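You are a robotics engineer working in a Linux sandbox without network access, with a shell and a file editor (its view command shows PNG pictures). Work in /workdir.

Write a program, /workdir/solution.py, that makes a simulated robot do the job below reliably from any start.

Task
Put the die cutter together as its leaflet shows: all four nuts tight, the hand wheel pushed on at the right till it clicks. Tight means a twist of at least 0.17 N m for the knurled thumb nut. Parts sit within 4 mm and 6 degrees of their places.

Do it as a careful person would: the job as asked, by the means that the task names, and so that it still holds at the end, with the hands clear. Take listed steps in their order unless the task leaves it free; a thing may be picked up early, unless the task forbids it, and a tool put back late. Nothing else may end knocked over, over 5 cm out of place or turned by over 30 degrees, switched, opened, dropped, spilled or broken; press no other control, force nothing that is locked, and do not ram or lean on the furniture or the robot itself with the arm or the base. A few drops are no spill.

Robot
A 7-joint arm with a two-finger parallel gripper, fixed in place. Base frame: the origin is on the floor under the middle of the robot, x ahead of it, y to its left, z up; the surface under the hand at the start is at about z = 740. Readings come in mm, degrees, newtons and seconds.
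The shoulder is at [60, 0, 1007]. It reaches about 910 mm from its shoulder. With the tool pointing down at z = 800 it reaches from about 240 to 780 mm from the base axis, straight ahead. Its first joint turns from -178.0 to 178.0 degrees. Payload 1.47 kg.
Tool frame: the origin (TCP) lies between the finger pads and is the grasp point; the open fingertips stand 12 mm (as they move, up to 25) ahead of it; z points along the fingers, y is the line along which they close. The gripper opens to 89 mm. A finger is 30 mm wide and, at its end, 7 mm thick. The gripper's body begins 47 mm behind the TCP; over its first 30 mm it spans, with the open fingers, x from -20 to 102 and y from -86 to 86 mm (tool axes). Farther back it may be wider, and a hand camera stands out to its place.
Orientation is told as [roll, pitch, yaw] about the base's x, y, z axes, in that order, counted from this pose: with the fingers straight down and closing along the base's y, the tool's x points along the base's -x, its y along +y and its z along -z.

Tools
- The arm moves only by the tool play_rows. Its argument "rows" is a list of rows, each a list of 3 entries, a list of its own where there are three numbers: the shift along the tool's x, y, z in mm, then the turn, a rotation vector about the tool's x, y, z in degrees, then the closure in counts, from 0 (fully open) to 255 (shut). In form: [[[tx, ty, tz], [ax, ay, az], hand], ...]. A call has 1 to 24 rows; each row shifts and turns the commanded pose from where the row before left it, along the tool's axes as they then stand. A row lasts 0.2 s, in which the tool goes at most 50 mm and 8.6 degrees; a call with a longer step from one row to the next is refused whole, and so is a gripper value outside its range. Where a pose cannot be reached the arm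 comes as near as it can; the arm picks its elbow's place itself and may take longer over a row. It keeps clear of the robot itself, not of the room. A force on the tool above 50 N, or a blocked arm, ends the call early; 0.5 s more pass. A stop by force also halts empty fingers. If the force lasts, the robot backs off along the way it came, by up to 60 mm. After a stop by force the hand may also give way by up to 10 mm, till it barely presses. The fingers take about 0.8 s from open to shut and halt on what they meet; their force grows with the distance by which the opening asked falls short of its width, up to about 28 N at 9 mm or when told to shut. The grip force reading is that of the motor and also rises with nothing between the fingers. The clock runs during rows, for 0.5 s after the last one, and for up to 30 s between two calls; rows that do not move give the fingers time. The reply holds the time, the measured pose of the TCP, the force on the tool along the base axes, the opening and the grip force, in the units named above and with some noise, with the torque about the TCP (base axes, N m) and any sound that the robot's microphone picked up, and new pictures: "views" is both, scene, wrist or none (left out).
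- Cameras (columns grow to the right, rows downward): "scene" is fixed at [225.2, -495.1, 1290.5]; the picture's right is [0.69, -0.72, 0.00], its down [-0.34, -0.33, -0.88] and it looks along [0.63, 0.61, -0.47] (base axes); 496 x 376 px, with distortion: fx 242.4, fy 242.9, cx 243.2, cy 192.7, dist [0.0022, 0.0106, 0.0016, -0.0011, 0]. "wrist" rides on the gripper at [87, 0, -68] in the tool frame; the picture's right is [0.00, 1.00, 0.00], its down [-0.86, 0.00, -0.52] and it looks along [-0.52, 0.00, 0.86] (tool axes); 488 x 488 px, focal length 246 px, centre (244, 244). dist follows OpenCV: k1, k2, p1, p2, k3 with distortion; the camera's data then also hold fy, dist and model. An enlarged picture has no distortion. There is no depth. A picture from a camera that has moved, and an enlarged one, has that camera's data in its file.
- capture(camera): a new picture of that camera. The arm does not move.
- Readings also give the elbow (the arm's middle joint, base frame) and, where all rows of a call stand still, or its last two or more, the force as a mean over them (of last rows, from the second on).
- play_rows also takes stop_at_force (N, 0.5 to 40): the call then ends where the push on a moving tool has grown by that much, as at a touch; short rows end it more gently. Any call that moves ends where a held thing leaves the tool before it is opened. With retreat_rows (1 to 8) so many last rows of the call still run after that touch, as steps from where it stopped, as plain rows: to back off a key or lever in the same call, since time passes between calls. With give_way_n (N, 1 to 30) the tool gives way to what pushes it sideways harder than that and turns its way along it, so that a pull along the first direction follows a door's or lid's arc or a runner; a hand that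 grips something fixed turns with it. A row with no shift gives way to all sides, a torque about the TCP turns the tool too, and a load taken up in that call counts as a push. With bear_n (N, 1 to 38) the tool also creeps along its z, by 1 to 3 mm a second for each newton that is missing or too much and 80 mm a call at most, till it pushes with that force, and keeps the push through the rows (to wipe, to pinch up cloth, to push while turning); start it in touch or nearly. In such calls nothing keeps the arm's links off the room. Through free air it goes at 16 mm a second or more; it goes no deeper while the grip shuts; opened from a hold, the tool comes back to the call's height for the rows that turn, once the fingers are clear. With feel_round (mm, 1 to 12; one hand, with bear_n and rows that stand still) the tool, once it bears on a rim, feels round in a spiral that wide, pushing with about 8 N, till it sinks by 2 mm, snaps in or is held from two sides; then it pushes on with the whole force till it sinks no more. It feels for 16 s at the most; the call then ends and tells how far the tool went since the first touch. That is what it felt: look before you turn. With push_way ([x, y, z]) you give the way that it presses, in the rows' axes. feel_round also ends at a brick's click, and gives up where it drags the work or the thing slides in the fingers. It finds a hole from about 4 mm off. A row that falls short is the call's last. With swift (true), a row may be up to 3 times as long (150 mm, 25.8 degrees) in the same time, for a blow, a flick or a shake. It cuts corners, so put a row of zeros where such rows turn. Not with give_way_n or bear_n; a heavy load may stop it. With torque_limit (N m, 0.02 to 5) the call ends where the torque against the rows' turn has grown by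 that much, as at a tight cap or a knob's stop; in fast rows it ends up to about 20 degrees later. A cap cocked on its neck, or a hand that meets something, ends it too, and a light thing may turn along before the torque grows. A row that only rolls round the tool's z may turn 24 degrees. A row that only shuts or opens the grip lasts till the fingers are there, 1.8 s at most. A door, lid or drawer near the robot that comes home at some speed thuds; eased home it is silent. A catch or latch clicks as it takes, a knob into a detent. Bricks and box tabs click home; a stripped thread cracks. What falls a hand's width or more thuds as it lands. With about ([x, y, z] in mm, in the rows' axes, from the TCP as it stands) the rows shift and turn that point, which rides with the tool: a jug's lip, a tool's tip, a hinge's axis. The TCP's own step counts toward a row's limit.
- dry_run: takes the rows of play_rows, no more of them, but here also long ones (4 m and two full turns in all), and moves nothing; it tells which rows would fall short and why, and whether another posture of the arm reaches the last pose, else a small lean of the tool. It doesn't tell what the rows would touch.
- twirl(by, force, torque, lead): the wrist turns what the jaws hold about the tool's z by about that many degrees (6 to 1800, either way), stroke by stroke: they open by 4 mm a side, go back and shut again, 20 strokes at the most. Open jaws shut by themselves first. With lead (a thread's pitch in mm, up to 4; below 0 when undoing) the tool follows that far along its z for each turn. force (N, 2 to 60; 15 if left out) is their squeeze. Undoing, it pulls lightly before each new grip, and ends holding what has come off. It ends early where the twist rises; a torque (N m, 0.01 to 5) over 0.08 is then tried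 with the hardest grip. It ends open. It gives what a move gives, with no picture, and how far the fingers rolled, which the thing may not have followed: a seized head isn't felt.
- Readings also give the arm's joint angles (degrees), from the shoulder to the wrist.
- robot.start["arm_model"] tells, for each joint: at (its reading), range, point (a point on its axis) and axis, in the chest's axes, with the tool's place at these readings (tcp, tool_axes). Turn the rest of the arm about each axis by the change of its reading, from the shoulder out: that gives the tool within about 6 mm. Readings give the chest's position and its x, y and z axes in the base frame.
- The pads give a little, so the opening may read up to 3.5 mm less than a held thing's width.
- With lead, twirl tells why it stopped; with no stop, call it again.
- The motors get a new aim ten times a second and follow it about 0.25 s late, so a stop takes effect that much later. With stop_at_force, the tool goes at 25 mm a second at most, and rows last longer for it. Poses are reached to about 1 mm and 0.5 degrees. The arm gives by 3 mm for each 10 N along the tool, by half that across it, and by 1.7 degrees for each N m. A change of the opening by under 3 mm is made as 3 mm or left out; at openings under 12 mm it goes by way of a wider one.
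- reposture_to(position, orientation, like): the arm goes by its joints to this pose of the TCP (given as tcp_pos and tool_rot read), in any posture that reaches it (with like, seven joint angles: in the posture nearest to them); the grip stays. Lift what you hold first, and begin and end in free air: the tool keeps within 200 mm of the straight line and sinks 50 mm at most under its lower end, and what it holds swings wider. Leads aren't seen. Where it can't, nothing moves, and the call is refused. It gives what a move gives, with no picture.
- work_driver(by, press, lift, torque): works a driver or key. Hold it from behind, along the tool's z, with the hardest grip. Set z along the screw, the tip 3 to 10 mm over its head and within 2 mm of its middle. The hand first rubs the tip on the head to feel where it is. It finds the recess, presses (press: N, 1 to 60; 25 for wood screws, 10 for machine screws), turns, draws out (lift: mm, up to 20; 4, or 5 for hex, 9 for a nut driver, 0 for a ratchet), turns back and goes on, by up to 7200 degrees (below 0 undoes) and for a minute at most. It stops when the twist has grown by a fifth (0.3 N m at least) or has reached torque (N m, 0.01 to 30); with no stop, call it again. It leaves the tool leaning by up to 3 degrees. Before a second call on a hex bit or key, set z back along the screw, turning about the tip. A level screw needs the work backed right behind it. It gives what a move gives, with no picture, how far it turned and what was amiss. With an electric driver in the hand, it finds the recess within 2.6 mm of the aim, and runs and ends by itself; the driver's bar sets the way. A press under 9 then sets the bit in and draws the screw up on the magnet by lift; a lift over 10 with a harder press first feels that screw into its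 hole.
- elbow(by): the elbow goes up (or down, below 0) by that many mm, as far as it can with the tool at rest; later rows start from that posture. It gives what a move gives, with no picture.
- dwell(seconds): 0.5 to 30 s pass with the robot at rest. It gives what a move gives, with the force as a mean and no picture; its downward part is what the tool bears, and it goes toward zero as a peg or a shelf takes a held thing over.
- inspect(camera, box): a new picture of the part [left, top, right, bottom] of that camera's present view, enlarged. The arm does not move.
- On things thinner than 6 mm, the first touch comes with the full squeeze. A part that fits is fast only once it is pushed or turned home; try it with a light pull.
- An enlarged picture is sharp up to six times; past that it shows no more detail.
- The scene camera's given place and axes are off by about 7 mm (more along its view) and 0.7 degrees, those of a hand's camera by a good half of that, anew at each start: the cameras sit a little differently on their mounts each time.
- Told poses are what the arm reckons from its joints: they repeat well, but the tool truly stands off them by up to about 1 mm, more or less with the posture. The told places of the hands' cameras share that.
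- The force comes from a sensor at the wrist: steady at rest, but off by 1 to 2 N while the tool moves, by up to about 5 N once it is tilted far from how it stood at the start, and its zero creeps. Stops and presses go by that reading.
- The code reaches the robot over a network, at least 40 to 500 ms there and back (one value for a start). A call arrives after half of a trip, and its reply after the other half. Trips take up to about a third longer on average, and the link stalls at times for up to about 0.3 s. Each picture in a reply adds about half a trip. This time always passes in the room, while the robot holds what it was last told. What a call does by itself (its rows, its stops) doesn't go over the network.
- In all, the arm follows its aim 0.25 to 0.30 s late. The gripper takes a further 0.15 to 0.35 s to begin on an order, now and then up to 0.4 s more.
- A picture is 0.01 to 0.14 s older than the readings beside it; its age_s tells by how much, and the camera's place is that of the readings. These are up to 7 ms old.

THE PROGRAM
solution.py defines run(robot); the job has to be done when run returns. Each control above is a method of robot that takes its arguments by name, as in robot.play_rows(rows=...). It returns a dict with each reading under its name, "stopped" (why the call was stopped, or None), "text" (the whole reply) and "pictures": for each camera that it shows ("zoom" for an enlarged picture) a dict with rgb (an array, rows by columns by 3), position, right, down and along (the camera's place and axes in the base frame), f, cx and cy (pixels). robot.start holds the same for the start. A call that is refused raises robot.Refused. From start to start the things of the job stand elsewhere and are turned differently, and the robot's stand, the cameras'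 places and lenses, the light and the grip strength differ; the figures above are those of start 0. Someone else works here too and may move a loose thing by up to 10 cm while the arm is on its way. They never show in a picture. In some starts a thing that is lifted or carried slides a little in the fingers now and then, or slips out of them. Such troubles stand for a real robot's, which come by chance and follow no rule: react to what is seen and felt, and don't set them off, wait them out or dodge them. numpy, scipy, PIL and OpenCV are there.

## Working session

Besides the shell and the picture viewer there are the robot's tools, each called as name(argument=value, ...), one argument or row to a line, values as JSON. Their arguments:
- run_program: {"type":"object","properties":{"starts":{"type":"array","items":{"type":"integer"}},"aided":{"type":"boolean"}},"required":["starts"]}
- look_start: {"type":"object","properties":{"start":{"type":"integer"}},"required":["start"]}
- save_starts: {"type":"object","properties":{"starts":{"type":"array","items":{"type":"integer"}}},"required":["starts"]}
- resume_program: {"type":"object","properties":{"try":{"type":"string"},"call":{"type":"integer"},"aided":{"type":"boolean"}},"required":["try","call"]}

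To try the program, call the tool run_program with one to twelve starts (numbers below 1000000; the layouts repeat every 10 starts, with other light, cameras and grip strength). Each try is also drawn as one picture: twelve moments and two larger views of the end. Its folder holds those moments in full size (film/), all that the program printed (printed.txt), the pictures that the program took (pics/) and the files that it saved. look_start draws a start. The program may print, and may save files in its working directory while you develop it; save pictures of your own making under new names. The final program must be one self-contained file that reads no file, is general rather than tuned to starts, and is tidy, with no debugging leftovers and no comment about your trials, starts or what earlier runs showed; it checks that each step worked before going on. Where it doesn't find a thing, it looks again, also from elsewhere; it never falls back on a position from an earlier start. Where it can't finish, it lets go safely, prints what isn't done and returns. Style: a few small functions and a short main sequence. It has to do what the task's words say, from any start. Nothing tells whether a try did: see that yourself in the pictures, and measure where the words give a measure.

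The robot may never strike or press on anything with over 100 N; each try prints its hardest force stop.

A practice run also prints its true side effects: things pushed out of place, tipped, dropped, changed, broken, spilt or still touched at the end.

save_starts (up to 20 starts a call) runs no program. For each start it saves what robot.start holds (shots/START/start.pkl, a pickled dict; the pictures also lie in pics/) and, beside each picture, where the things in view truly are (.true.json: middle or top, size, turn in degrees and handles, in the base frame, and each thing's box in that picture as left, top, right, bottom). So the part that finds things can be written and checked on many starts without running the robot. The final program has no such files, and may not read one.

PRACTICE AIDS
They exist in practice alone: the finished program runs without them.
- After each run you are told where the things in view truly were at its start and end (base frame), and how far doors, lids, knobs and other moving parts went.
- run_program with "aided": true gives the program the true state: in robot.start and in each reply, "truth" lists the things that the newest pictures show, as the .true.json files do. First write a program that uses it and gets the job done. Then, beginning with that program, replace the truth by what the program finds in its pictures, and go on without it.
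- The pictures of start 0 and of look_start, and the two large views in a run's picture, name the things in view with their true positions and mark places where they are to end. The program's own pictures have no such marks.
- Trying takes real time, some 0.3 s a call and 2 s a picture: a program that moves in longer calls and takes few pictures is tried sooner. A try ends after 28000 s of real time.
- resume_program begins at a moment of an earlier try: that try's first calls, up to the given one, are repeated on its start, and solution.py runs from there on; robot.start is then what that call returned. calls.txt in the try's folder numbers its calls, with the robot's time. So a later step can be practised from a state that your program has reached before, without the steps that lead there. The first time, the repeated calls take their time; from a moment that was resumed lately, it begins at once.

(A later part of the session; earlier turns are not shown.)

View /workdir/tmp/w0.png

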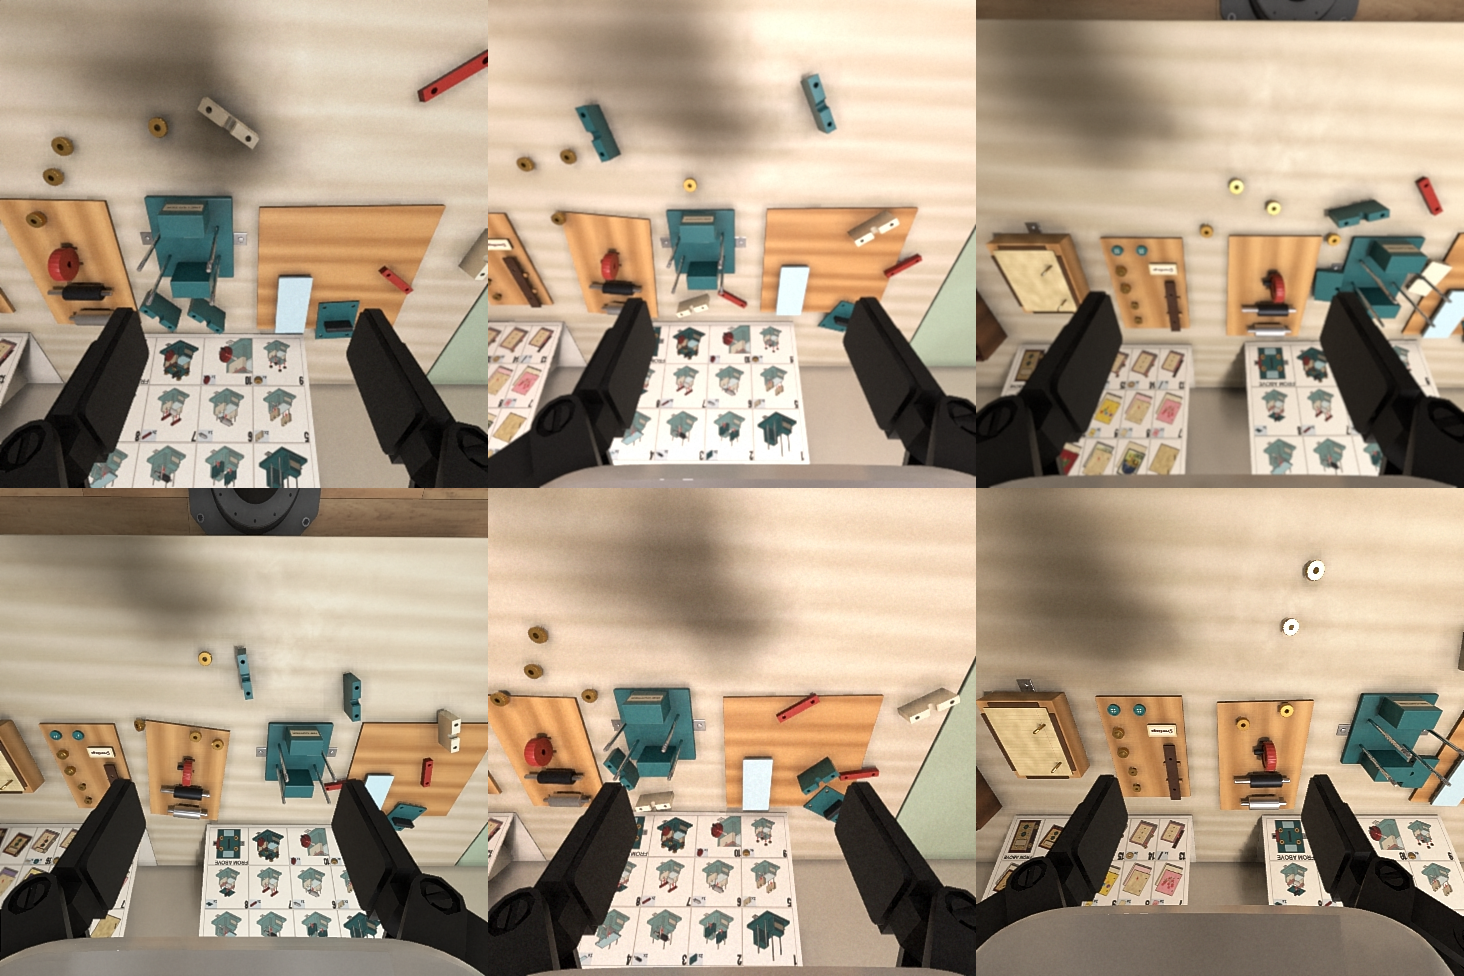

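View /workdir/tmp/s0.png

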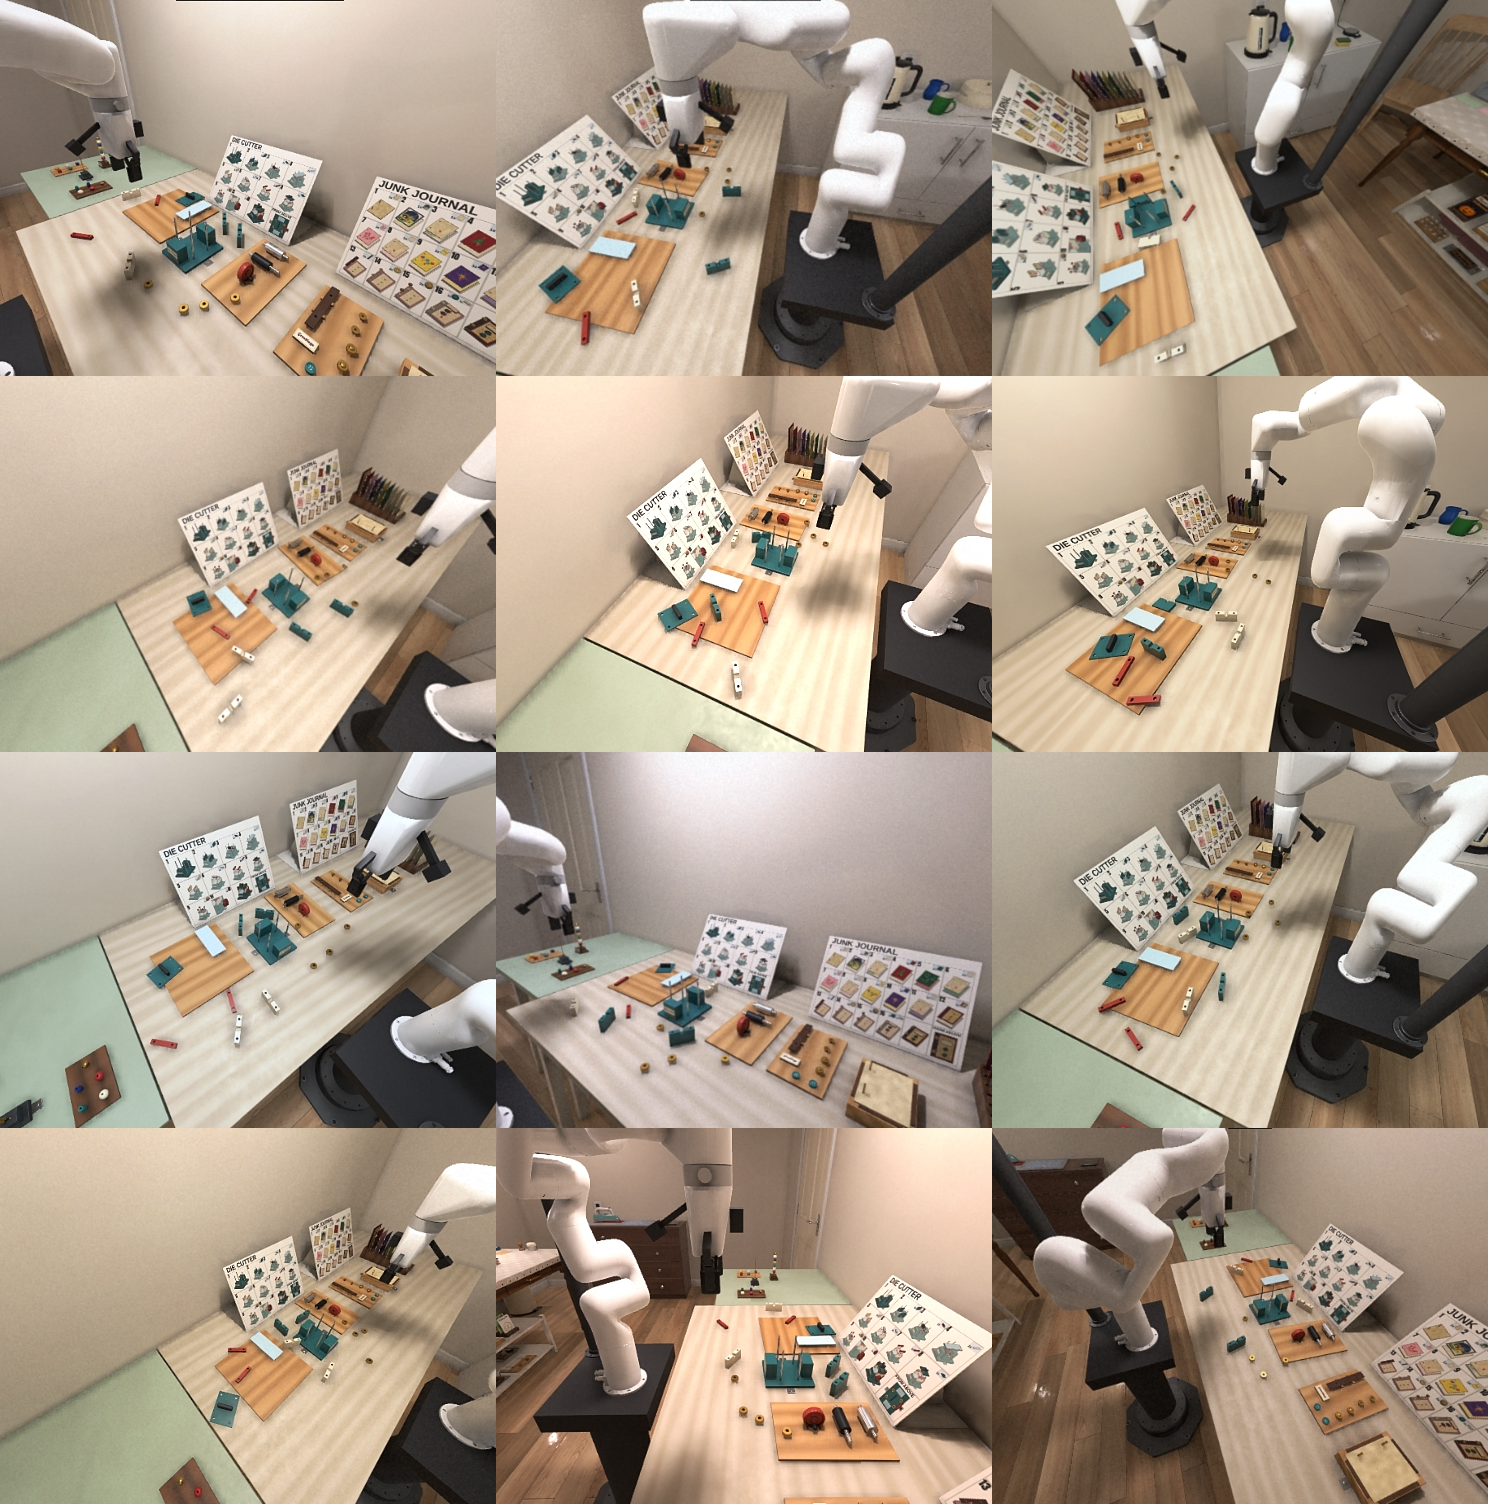

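```bash
cd /workdir; mkdir -p dev; cat > dev/lib0.py <<'EOF'
import numpy as np, cv2, pickle
from scipy.spatial.transform import Rotation as Rot
R0 = np.diag([-1.0, 1.0, -1.0])
def rot_of(rpy): return Rot.from_euler('xyz', rpy, degrees=True).as_matrix() @ R0
def rpy_of(R): return Rot.from_matrix(R @ R0.T).as_euler('xyz', degrees=True)
class Arm:
    def __init__(s, robot):
        s.r = robot; s.last = robot.start
        s.p = np.array(robot.start['tcp_pos'], float); s.R = rot_of(robot.start['tool_rot']); s.hand = 0
    def rows(s, p, R, step=48, turn=8.3):
        rv = Rot.from_matrix(s.R.T @ R).as_rotvec(degrees=True)
        n = max(1, int(np.ceil(max(np.linalg.norm(p - s.p) / step, np.linalg.norm(rv) / turn))))
        out = []; Rk = s.R
        for k in range(n):
            out.append([list(map(float, Rk.T @ (p - s.p) / n)), list(map(float, rv / n)), int(s.hand)])
            Rk = Rk @ Rot.from_rotvec(rv / n, degrees=True).as_matrix()
        return out
    def go(s, p, R=None, views='none', step=48, turn=8.3, **kw):
        p = np.array(p, float); R = s.R if R is None else R
        rows = s.rows(p, R, step, turn)
        for i in range(0, len(rows), 24):
            s.last = s.r.play_rows(rows=rows[i:i+24], views=views if i + 24 >= len(rows) else 'none', **kw)
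        s.p, s.R = p, R
        print('go', p.round(1), rpy_of(R).round(1), '->', s.last['tcp_pos'], s.last['tool_rot'], s.last['stopped'], s.last['joint angles'], s.last['t'])
        return s.last
EOF
cat dev/lib0.py > solution.py; cat >> solution.py <<'EOF'
def run(robot):
    a = Arm(robot)
    r = a.go([560, 30, 1050], rot_of([0, -35, 0]), views='both')
    print(r['text'])
    print(r.keys())
    for y0 in (0,):
        pass
    r = robot.inspect(camera='wrist', box=[100, 80, 388, 368])
    print(r['text']); print({k:(v if k!='rgb' else v.shape) for k,v in r['pictures']['zoom'].items()})
    r = robot.inspect(camera='wrist', box=[200, 150, 281, 231])
    print(r['text']); print({k:(v if k!='rgb' else v.shape) for k,v in r['pictures']['zoom'].items()})
    r = robot.inspect(camera='wrist', box=[200, 150, 381, 231])
    print(r['text']); print({k:(v if k!='rgb' else v.shape) for k,v in r['pictures']['zoom'].items()})
    r = a.go([700, 30, 1000], rot_of([0, -40, 0]), views='both')
    r = a.go([620, 0, 960], rot_of([0, 0, 0]), views='both')
    r = robot.inspect(camera='wrist', box=[122, 20, 366, 264])
    r = a.go([520, 0, 900], rot_of([0, 0, 0]), views='both')
    r = robot.inspect(camera='wrist', box=[122, 120, 366, 364])
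    r = a.go([620, -180, 900], rot_of([0, 0, 0]), views='both')
    r = robot.inspect(camera='wrist', box=[122, 120, 366, 364])
    r = a.go([680, 260, 900], rot_of([0, 0, 0]), views='both')
EOF
```

```text
(no output)
```

run_program(
  starts=[0],
  aided=true,
)

```text
start 0: the program ran to its end; ended at 19 s after 12 calls; force stops 0; side effects: none; picture: runs/003_start0/film.png
truly, at the start (base frame, mm): tall bearing block middle [717.0, 44.0, 763.0], turned 137.0 degrees; tall bearing block middle [707.0, -41.0, 763.0], turned -48.0 degrees; short bearing block middle [582.0, 503.0, 758.0], turned 83.0 degrees; short bearing block middle [391.0, 95.0, 758.0], turned -34.0 degrees; bearing cap middle [641.0, 382.0, 754.0], turned 143.0 degrees; bearing cap middle [342.0, 358.0, 746.0], turned -148.0 degrees; cutting plate middle [701.0, 204.0, 759.0], turned -89.0 degrees; top bridge middle [748.0, 298.0, 761.0], turned -175.0 degrees; black drive roller middle [667.0, -180.0, 762.0], turned -1.0 degrees; steel top roller middle [732.0, -174.0, 762.0], turned -1.0 degrees; hand wheel middle [595.0, -182.0, 775.0], turned -73.0 degrees; knurled thumb nut middle [398.0, 3.0, 747.0], turned -134.0 degrees; knurled thumb nut middle [421.0, -127.0, 747.0], turned -94.0 degrees; knurled thumb nut middle [525.0, -202.0, 755.0], turned 89.0 degrees; knurled thumb nut middle [462.0, -156.0, 747.0], turned -12.0 degrees; wide parts board middle [640.0, 278.0, 748.0], turned -89.0 degrees
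truly, at the end (base frame, mm): tall bearing block middle [717.0, 44.0, 763.0], turned 137.0 degrees; tall bearing block middle [707.0, -41.0, 763.0], turned -48.0 degrees; short bearing block middle [582.0, 503.0, 758.0], turned 83.0 degrees; short bearing block middle [391.0, 95.0, 758.0], turned -34.0 degrees; bearing cap middle [641.0, 382.0, 754.0], turned 143.0 degrees; bearing cap middle [342.0, 358.0, 746.0], turned -148.0 degrees; cutting plate middle [701.0, 204.0, 759.0], turned -89.0 degrees; top bridge middle [748.0, 298.0, 761.0], turned -175.0 degrees; black drive roller middle [667.0, -180.0, 762.0], turned -1.0 degrees; steel top roller middle [732.0, -174.0, 762.0], turned -1.0 degrees; hand wheel middle [595.0, -182.0, 775.0], turned -73.0 degrees; knurled thumb nut middle [398.0, 3.0, 747.0], turned -134.0 degrees; knurled thumb nut middle [421.0, -127.0, 747.0], turned -94.0 degrees; knurled thumb nut middle [525.0, -202.0, 755.0], turned 89.0 degrees; knurled thumb nut middle [462.0, -156.0, 747.0], turned -12.0 degrees; wide parts board middle [640.0, 278.0, 748.0], turned -89.0 degrees
go [ 560.   30. 1050.] [  0. -35.   0.] -> [559.3, 29.8, 1049.4] [0.1, -34.9, 0.1] None [46.7, -23.6, -40.0, 134.5, -33.8, 32.3, -151.8] 1.9
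t: 1.9
tcp_pos: [559.3, 29.8, 1049.4]
tool_rot: [0.1, -34.9, 0.1]
wrist_force: [0.3, 0.2, -0.5]
wrist_torque: [-0.04, -0.01, -0.02]
width: 88.8
grasp_force: 0.0
joint angles: [46.7, -23.6, -40.0, 134.5, -33.8, 32.3, -151.8]
elbow: [29.0, -82.0, 1292.0]
joints allow a turn about the tool's z of: [360.0, -40.0]
chest position: [-0.0, 0.0, 1006.9]
chest axes: [[1.0, 0.0, 0.0], [0.0, 1.0, 0.0], [0.0, 0.0, 1.0]]
dict_keys(['stopped', 'text', 't', 'tcp_pos', 'tool_rot', 'wrist_force', 'wrist_torque', 'width', 'grasp_force', 'joint angles', 'elbow', "joints allow a turn about the tool's z of", 'chest position', 'chest axes', 'truth', 'pictures'])
1.69 times; it has an f, cx and cy of its own
{'position': array([ 448.8,   29.5, 1055.6]), 'right': array([-0.0022,  1.    ,  0.0026]), 'down': array([ 0.4049, -0.0014,  0.9144]), 'along': array([ 0.9144,  0.003 , -0.4049]), 'f': 416.5, 'cx': 244.0, 'cy': 277.9, 'age_s': 0.03, 'rgb': (488, 488, 3)}
6.03 times; it has an f, cx and cy of its own
{'position': array([ 448.9,   29.6, 1055.7]), 'right': array([-0.0022,  1.    ,  0.0026]), 'down': array([ 0.405 , -0.0014,  0.9143]), 'along': array([ 0.9143,  0.003 , -0.405 ]), 'f': 1481.0, 'cx': 265.1, 'cy': 566.3, 'age_s': 0.028, 'rgb': (488, 488, 3)}
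2.70 times; it has an f, cx and cy of its own
{'position': array([ 448.9,   29.5, 1055.7]), 'right': array([-0.0022,  1.    ,  0.0026]), 'down': array([ 0.405 , -0.0014,  0.9143]), 'along': array([ 0.9143,  0.003 , -0.405 ]), 'f': 662.7, 'cx': 118.6, 'cy': 388.2, 'age_s': 0.026, 'rgb': (488, 488, 3)}
go [ 700.   30. 1000.] [  0. -40.   0.] -> [699.5, 29.5, 999.4] [-0.1, -39.8, 0.0] None [118.0, -28.4, -109.0, 111.6, -61.8, 27.9, -134.5] 6.1
go [620.   0. 960.] [0. 0. 0.] -> [619.3, -0.3, 959.9] [0.1, -0.2, 0.1] None [125.2, -38.2, -107.3, 93.9, -37.4, 76.1, -156.2] 8.3
go [520.   0. 900.] [0. 0. 0.] -> [520.5, -0.5, 900.2] [0.0, -0.2, 0.1] None [99.2, -30.5, -91.8, 123.4, -35.6, 60.7, -153.8] 11.4
go [ 620. -180.  900.] [0. 0. 0.] -> [619.9, -179.5, 900.0] [0.0, -0.2, 0.1] None [114.4, -45.8, -113.8, 91.0, -43.5, 72.3, -172.1] 14.9
go [680. 260. 900.] [0. 0. 0.] -> [681.0, 259.4, 900.3] [-0.1, -0.1, -0.2] None [175.0, -58.4, -122.7, 58.9, -46.3, 82.9, -138.3] 18.6
```

```bash
cd /workdir; ls runs/003_start0 runs/003_start0/*/; cat runs/003_start0/calls.txt
```

```text
runs/003_start0:
calls.txt
film
film.png
pics
printed.txt
solution.py

runs/003_start0/film/:
00_0s.png
01_2s.png
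02_2s.png
03_6s.png
04_8s.png
05_8s.png
06_11s.png
07_11s.png
08_15s.png
09_19s.png
10_19s.png
11_19s.png

runs/003_start0/pics/:
000_scene.json
000_scene.png
000_wrist.json
000_wrist.png
001_scene.json
001_scene.png
001_wrist.json
001_wrist.png
002_zoom.json
002_zoom.png
003_zoom.json
003_zoom.png
004_zoom.json
004_zoom.png
005_scene.json
005_scene.png
005_wrist.json
005_wrist.png
006_scene.json
006_scene.png
006_wrist.json
006_wrist.png
007_zoom.json
007_zoom.png
008_scene.json
008_scene.png
008_wrist.json
008_wrist.png
009_zoom.json
009_zoom.png
010_scene.json
010_scene.png
010_wrist.json
010_wrist.png
011_zoom.json
011_zoom.png
012_scene.json
012_scene.png
012_wrist.json
012_wrist.png
1 1.9 s play_rows
2 2.6 s inspect
3 3.1 s inspect
4 3.6 s inspect
5 6.1 s play_rows
6 8.3 s play_rows
7 9.0 s inspect
8 11.4 s play_rows
9 12.1 s inspect
10 14.9 s play_rows
11 15.6 s inspect
12 18.6 s play_rows
```

View /workdir/runs/003_start0/film.png

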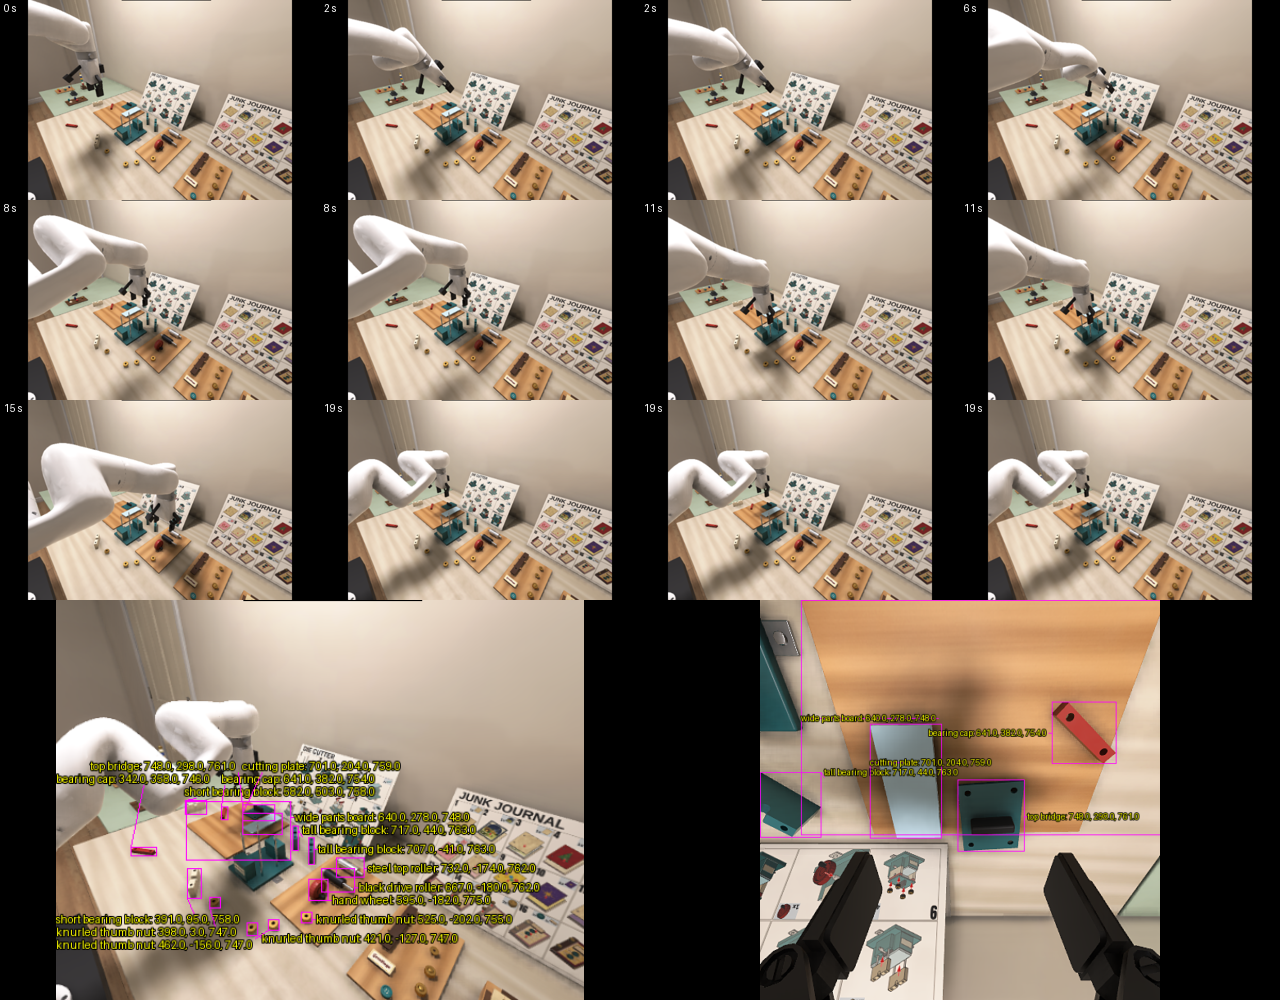

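```bash
cd /workdir; cat > dev/mont.py <<'EOF'
import sys, numpy as np
from PIL import Image, ImageDraw
def mont(files, out, cols=3, rot=0, size=None, label=True):
    ims=[Image.open(f).convert('RGB').rotate(rot) for f in files]
    if size: ims=[i.resize((size,int(size*i.height/i.width)),Image.LANCZOS) for i in ims]
    w=max(i.width for i in ims);h=max(i.height for i in ims)
    rows=(len(ims)+cols-1)//cols
    M=Image.new('RGB',(w*cols,h*rows))
    for k,i in enumerate(ims):
        if label: ImageDraw.Draw(i).text((3,3),files[k].split('/')[-1],fill=(255,0,255))
        M.paste(i,(k%cols*w,k//cols*h))
    M.save(out)
if __name__=='__main__':
    out=sys.argv[1];cols=int(sys.argv[2]);rot=int(sys.argv[3]);size=int(sys.argv[4])
    mont(sys.argv[5:],out,cols,rot,size or None)
EOF
P=runs/003_start0/pics; python3 dev/mont.py tmp/m.png 3 180 0 $P/001_wrist.png $P/002_zoom.png $P/003_zoom.png $P/005_wrist.png $P/006_wrist.png $P/007_zoom.png $P/008_wrist.png $P/009_zoom.png $P/011_zoom.png
```

```text
(no output)
```

View /workdir/tmp/m.png

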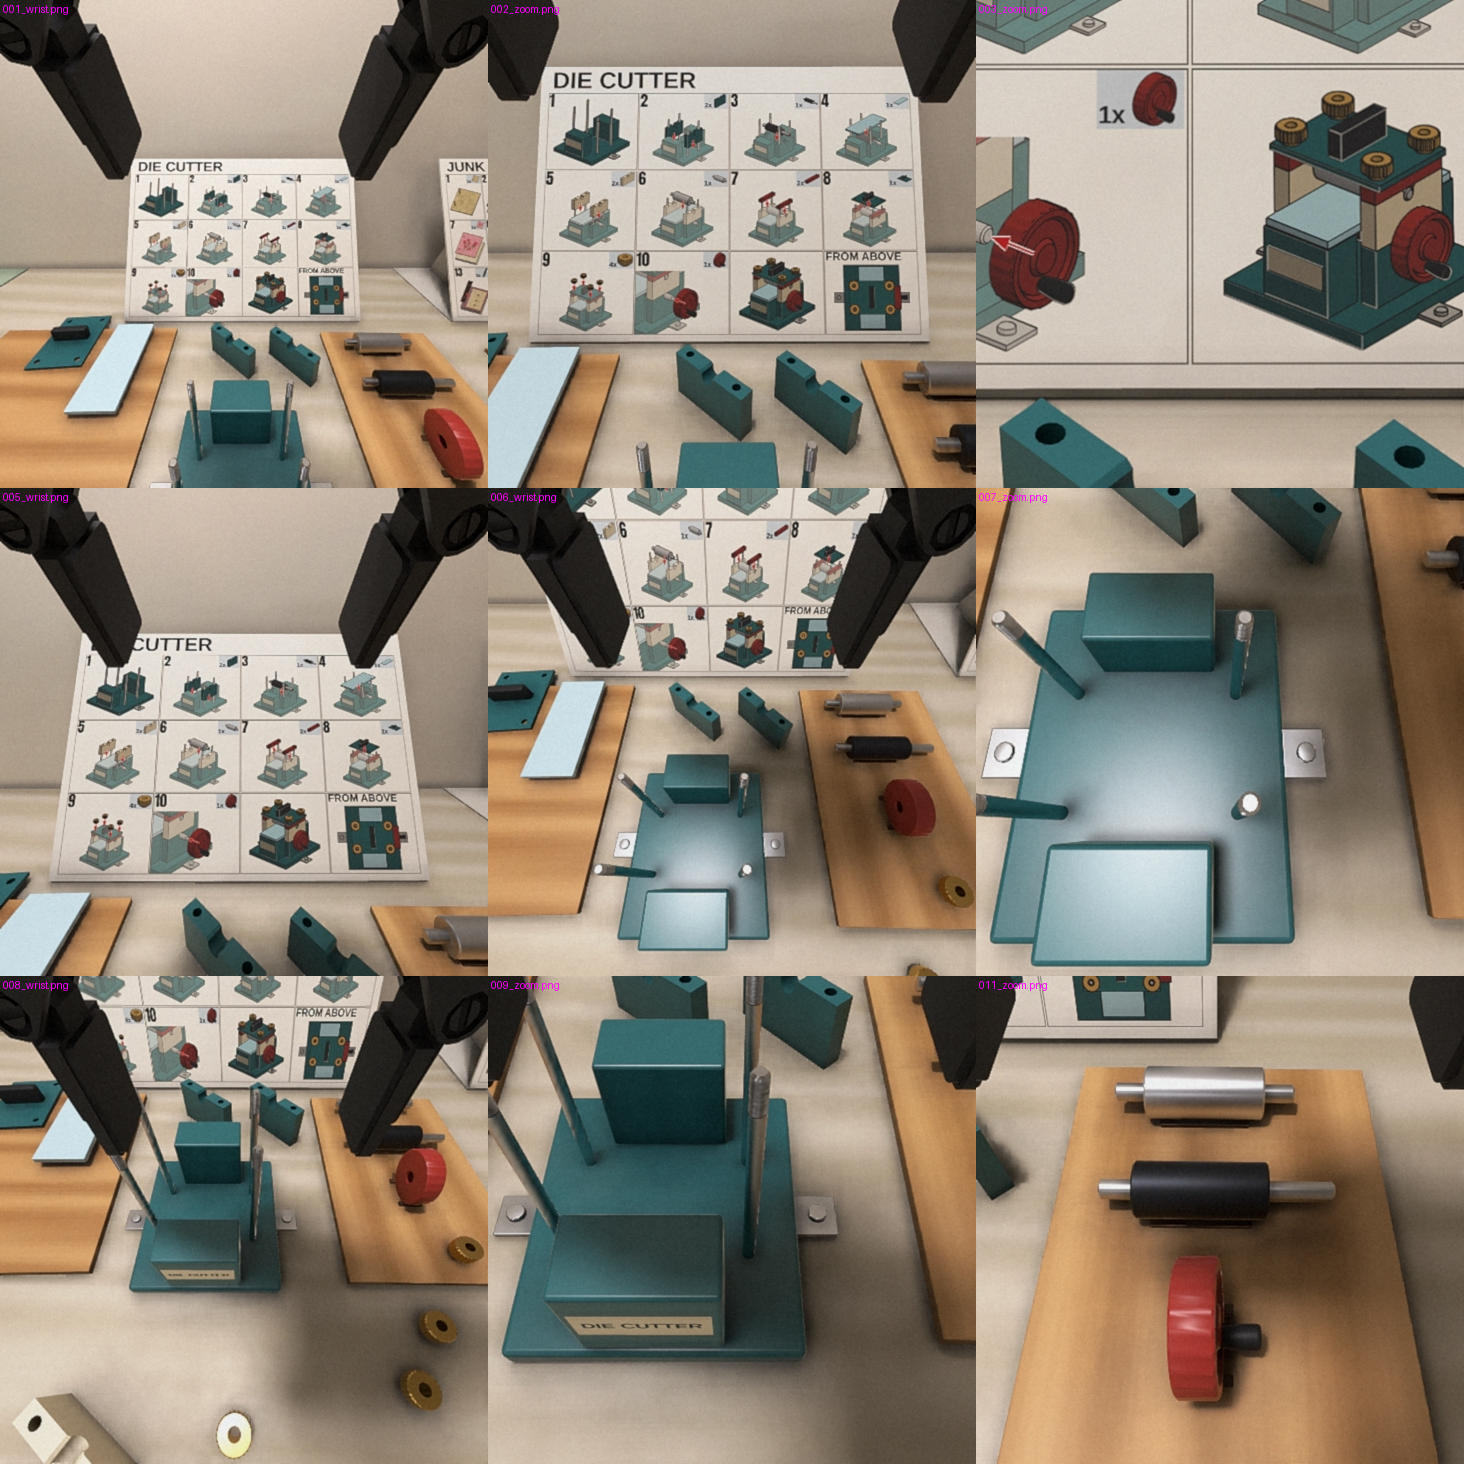

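```bash
cd /workdir; cat dev/lib0.py > solution.py; cat >> solution.py <<'EOF'
def proj(pic, P):
    d = np.array(P, float) - pic['position']
    z = d @ pic['along']
    return np.array([pic['cx'] + pic['f'] * (d @ pic['right']) / z, pic['cy'] + pic['f'] * (d @ pic['down']) / z]), z
def zoom(robot, pic, P, mm):
    c, z = proj(pic, P); h = max(40.7, pic['f'] * mm / z / 2)
    c = np.clip(c, h, 488 - h)
    return robot.inspect(camera='wrist', box=[float(c[0]-h), float(c[1]-h), float(c[0]+h), float(c[1]+h)])
def run(robot):
    a = Arm(robot)
    r = a.go([680, 30, 1020], rot_of([0, -45, 0]), views='wrist')
    pic = r['pictures']['wrist']
    r = a.go([560, 30, 1050], rot_of([0, -35, 0]), views='wrist')
    for row in range(3):
        for col in range(4):
            x = 488 - (160 + 55 * col); y = 488 - (197 + 48 * row)
            robot.inspect(camera='wrist', box=[x-31, y-31, x+31, y+31])
    like = [0, 10, 0, 100, 0, 70, -180+10]
    for p, rpy in (([600, 30, 950], [0,0,0]), ([560, 30, 950], [0,0,90]), ([560, 30, 950], [0,0,-90]), ([480, 30, 900], [0,-30,0]), ([560, -60, 920], [30,0,90])):
        try:
            r = robot.reposture_to(position=p, orientation=rpy, like=[0, 10, 0, 100, 0, 70, (180 - rpy[2] + 180) % 360 - 180])
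            print(r['text'])
        except robot.Refused as e:
            print('refused', e); continue
        pic = robot.capture(camera='wrist')['pictures']['wrist']
        zoom(robot, pic, [565, 30, 800], 200)
EOF
```

```text
(no output)
```

run_program(
  starts=[0],
)

```text
start 0: the program ran to its end; ended at 35 s after 29 calls; force stops 0; side effects: none; picture: runs/004_start0/film.png
truly, at the start (base frame, mm): tall bearing block middle [717.0, 44.0, 763.0], turned 137.0 degrees; tall bearing block middle [707.0, -41.0, 763.0], turned -48.0 degrees; short bearing block middle [582.0, 503.0, 758.0], turned 83.0 degrees; short bearing block middle [391.0, 95.0, 758.0], turned -34.0 degrees; bearing cap middle [641.0, 382.0, 754.0], turned 143.0 degrees; bearing cap middle [342.0, 358.0, 746.0], turned -148.0 degrees; cutting plate middle [701.0, 204.0, 759.0], turned -89.0 degrees; top bridge middle [748.0, 298.0, 761.0], turned -175.0 degrees; black drive roller middle [667.0, -180.0, 762.0], turned -1.0 degrees; steel top roller middle [732.0, -174.0, 762.0], turned -1.0 degrees; hand wheel middle [595.0, -182.0, 775.0], turned -73.0 degrees; knurled thumb nut middle [398.0, 3.0, 747.0], turned -134.0 degrees; knurled thumb nut middle [421.0, -127.0, 747.0], turned -94.0 degrees; knurled thumb nut middle [525.0, -202.0, 755.0], turned 89.0 degrees; knurled thumb nut middle [462.0, -156.0, 747.0], turned -12.0 degrees; wide parts board middle [640.0, 278.0, 748.0], turned -89.0 degrees
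truly, at the end (base frame, mm): tall bearing block middle [717.0, 44.0, 763.0], turned 137.0 degrees; tall bearing block middle [707.0, -41.0, 763.0], turned -48.0 degrees; short bearing block middle [582.0, 503.0, 758.0], turned 83.0 degrees; short bearing block middle [391.0, 95.0, 758.0], turned -34.0 degrees; bearing cap middle [641.0, 382.0, 754.0], turned 143.0 degrees; bearing cap middle [342.0, 358.0, 746.0], turned -148.0 degrees; cutting plate middle [701.0, 204.0, 759.0], turned -89.0 degrees; top bridge middle [748.0, 298.0, 761.0], turned -175.0 degrees; black drive roller middle [667.0, -180.0, 762.0], turned -1.0 degrees; steel top roller middle [732.0, -174.0, 762.0], turned -1.0 degrees; hand wheel middle [595.0, -182.0, 775.0], turned -73.0 degrees; knurled thumb nut middle [398.0, 3.0, 747.0], turned -134.0 degrees; knurled thumb nut middle [421.0, -127.0, 747.0], turned -94.0 degrees; knurled thumb nut middle [525.0, -202.0, 755.0], turned 89.0 degrees; knurled thumb nut middle [462.0, -156.0, 747.0], turned -12.0 degrees; narrow parts board middle [632.0, -182.0, 745.0], turned -91.0 degrees
go [ 680.   30. 1020.] [  0. -45.   0.] -> [679.9, 29.5, 1019.9] [-0.1, -44.8, 0.0] None [33.7, 5.6, -31.1, 123.8, 0.6, 6.7, -176.6] 2.2
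go [ 560.   30. 1050.] [  0. -35.   0.] -> [558.9, 29.1, 1049.5] [0.1, -35.3, -0.1] None [27.6, -19.8, -22.8, 136.1, -20.6, 28.3, -161.1] 3.9
t: 11.7
tcp_pos: [600.1, 30.1, 950.4]
tool_rot: [0.0, 0.0, 0.1]
wrist_force: [0.2, -0.2, 0.0]
wrist_torque: [0.01, 0.02, 0.0]
width: 88.8
grasp_force: 0.1
joint angles: [-3.5, 14.4, 7.5, 101.8, -2.1, 64.0, -175.4]
elbow: [183.0, -1.0, 1277.9]
chest position: [0.1, 0.0, 1006.9]
chest axes: [[1.0, 0.0, 0.0], [0.0, 1.0, 0.0], [0.0, 0.0, 1.0]]
t: 19.0
tcp_pos: [560.0, 29.8, 950.5]
tool_rot: [0.0, 0.1, 90.1]
wrist_force: [0.1, 0.1, -0.1]
wrist_torque: [-0.02, 0.01, 0.0]
width: 88.8
grasp_force: 0.0
joint angles: [10.6, 6.8, -7.5, 111.7, 0.9, 61.6, 92.6]
elbow: [146.0, 9.1, 1292.0]
chest position: [-0.0, 0.0, 1006.9]
chest axes: [[1.0, 0.0, 0.0], [0.0, 1.0, 0.0], [0.0, 0.0, 1.0]]
t: 24.5
tcp_pos: [560.1, 29.7, 949.7]
tool_rot: [0.1, -0.1, -90.2]
wrist_force: [-0.1, 0.1, 0.0]
wrist_torque: [-0.02, -0.02, -0.01]
width: 88.8
grasp_force: 0.0
joint angles: [1.2, 6.8, 2.4, 111.7, -0.4, 61.5, -86.1]
elbow: [146.9, 4.2, 1291.9]
chest position: [-0.0, 0.0, 1006.9]
chest axes: [[1.0, 0.0, 0.0], [0.0, 1.0, 0.0], [0.0, 0.0, 1.0]]
t: 27.8
tcp_pos: [479.4, 30.5, 899.4]
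tool_rot: [0.0, -30.3, 0.1]
wrist_force: [0.5, 0.3, -0.1]
wrist_torque: [-0.04, 0.04, -0.03]
width: 88.8
grasp_force: 0.1
joint angles: [25.3, -18.1, -27.2, 157.9, -40.7, 10.2, -144.6]
elbow: [28.0, -42.2, 1300.1]
chest position: [-0.0, 0.0, 1006.9]
chest axes: [[1.0, 0.0, 0.0], [0.0, 1.0, 0.0], [0.0, 0.0, 1.0]]
t: 34.3
tcp_pos: [560.3, -60.4, 920.6]
tool_rot: [30.0, -0.1, 89.8]
wrist_force: [-0.7, 0.0, 0.4]
wrist_torque: [-0.03, -0.11, -0.02]
width: 88.8
grasp_force: 0.0
joint angles: [-1.1, 35.4, -6.5, 74.6, 0.3, 99.9, 82.8]
elbow: [272.0, -10.2, 1216.0]
chest position: [-0.0, 0.0, 1006.9]
chest axes: [[1.0, 0.0, 0.0], [0.0, 1.0, 0.0], [0.0, 0.0, 1.0]]
```

```bash
cd /workdir; P=runs/004_start0/pics; ls $P | grep png | tr '\n' ' '; python3 dev/mont.py tmp/m.png 4 180 400 $P/00[3-9]_zoom.png $P/01[0-4]_zoom.png; python3 dev/mont.py tmp/m2.png 3 180 0 $P/01[5-9]_zoom.png $P/02*_zoom.png $P/023_wrist.png
```

```text
000_scene.png 000_wrist.png 001_wrist.png 002_wrist.png 003_zoom.png 004_zoom.png 005_zoom.png 007_zoom.png 008_zoom.png 009_zoom.png 010_zoom.png 011_zoom.png 012_zoom.png 013_zoom.png 014_zoom.png 015_zoom.png 018_wrist.png 019_zoom.png 022_wrist.png 023_zoom.png 026_wrist.png 027_zoom.png 029_wrist.png 030_zoom.png 033_wrist.png 034_zoom.png Traceback (most recent call last):
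  File "/workdir/dev/mont.py", line 15, in <module>
    mont(sys.argv[5:],out,cols,rot,size or None)
    ~~~~^^^^^^^^^^^^^^^^^^^^^^^^^^^^^^^^^^^^^^^^
  File "/workdir/dev/mont.py", line 4, in mont
    ims=[Image.open(f).convert('RGB').rotate(rot) for f in files]
         ~~~~~~~~~~^^^
    fp = builtins.open(filename, "rb")
FileNotFoundError: [Errno 2] No such file or directory: 'runs/004_start0/pics/023_wrist.png'
```

View /workdir/tmp/m.png

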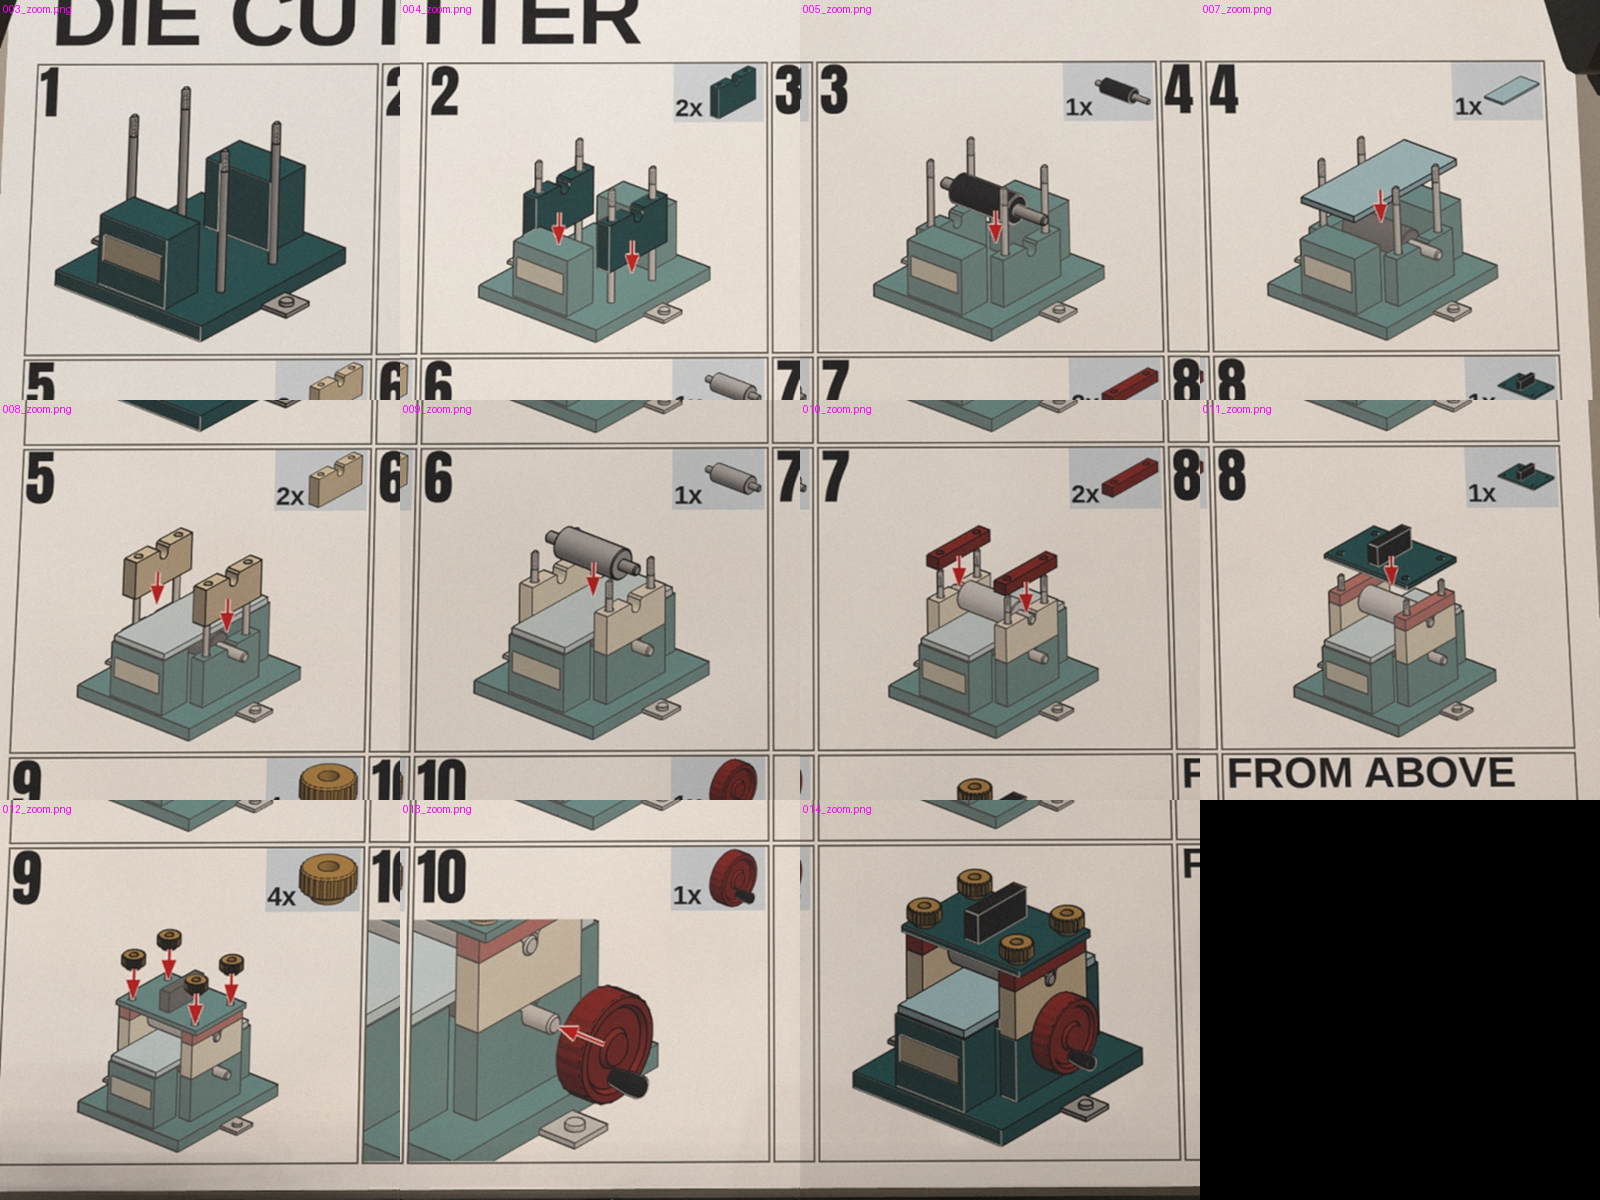

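View /workdir/tmp/m2.png

```text
The path /workdir/tmp/m2.png does not exist. Please provide a valid path.
```

```bash
cd /workdir; P=runs/004_start0/pics; python3 dev/mont.py tmp/m2.png 3 0 0 $P/015_zoom.png $P/019_zoom.png $P/023_zoom.png $P/027_zoom.png $P/030_zoom.png $P/034_zoom.png
```

```text
(no output)
```

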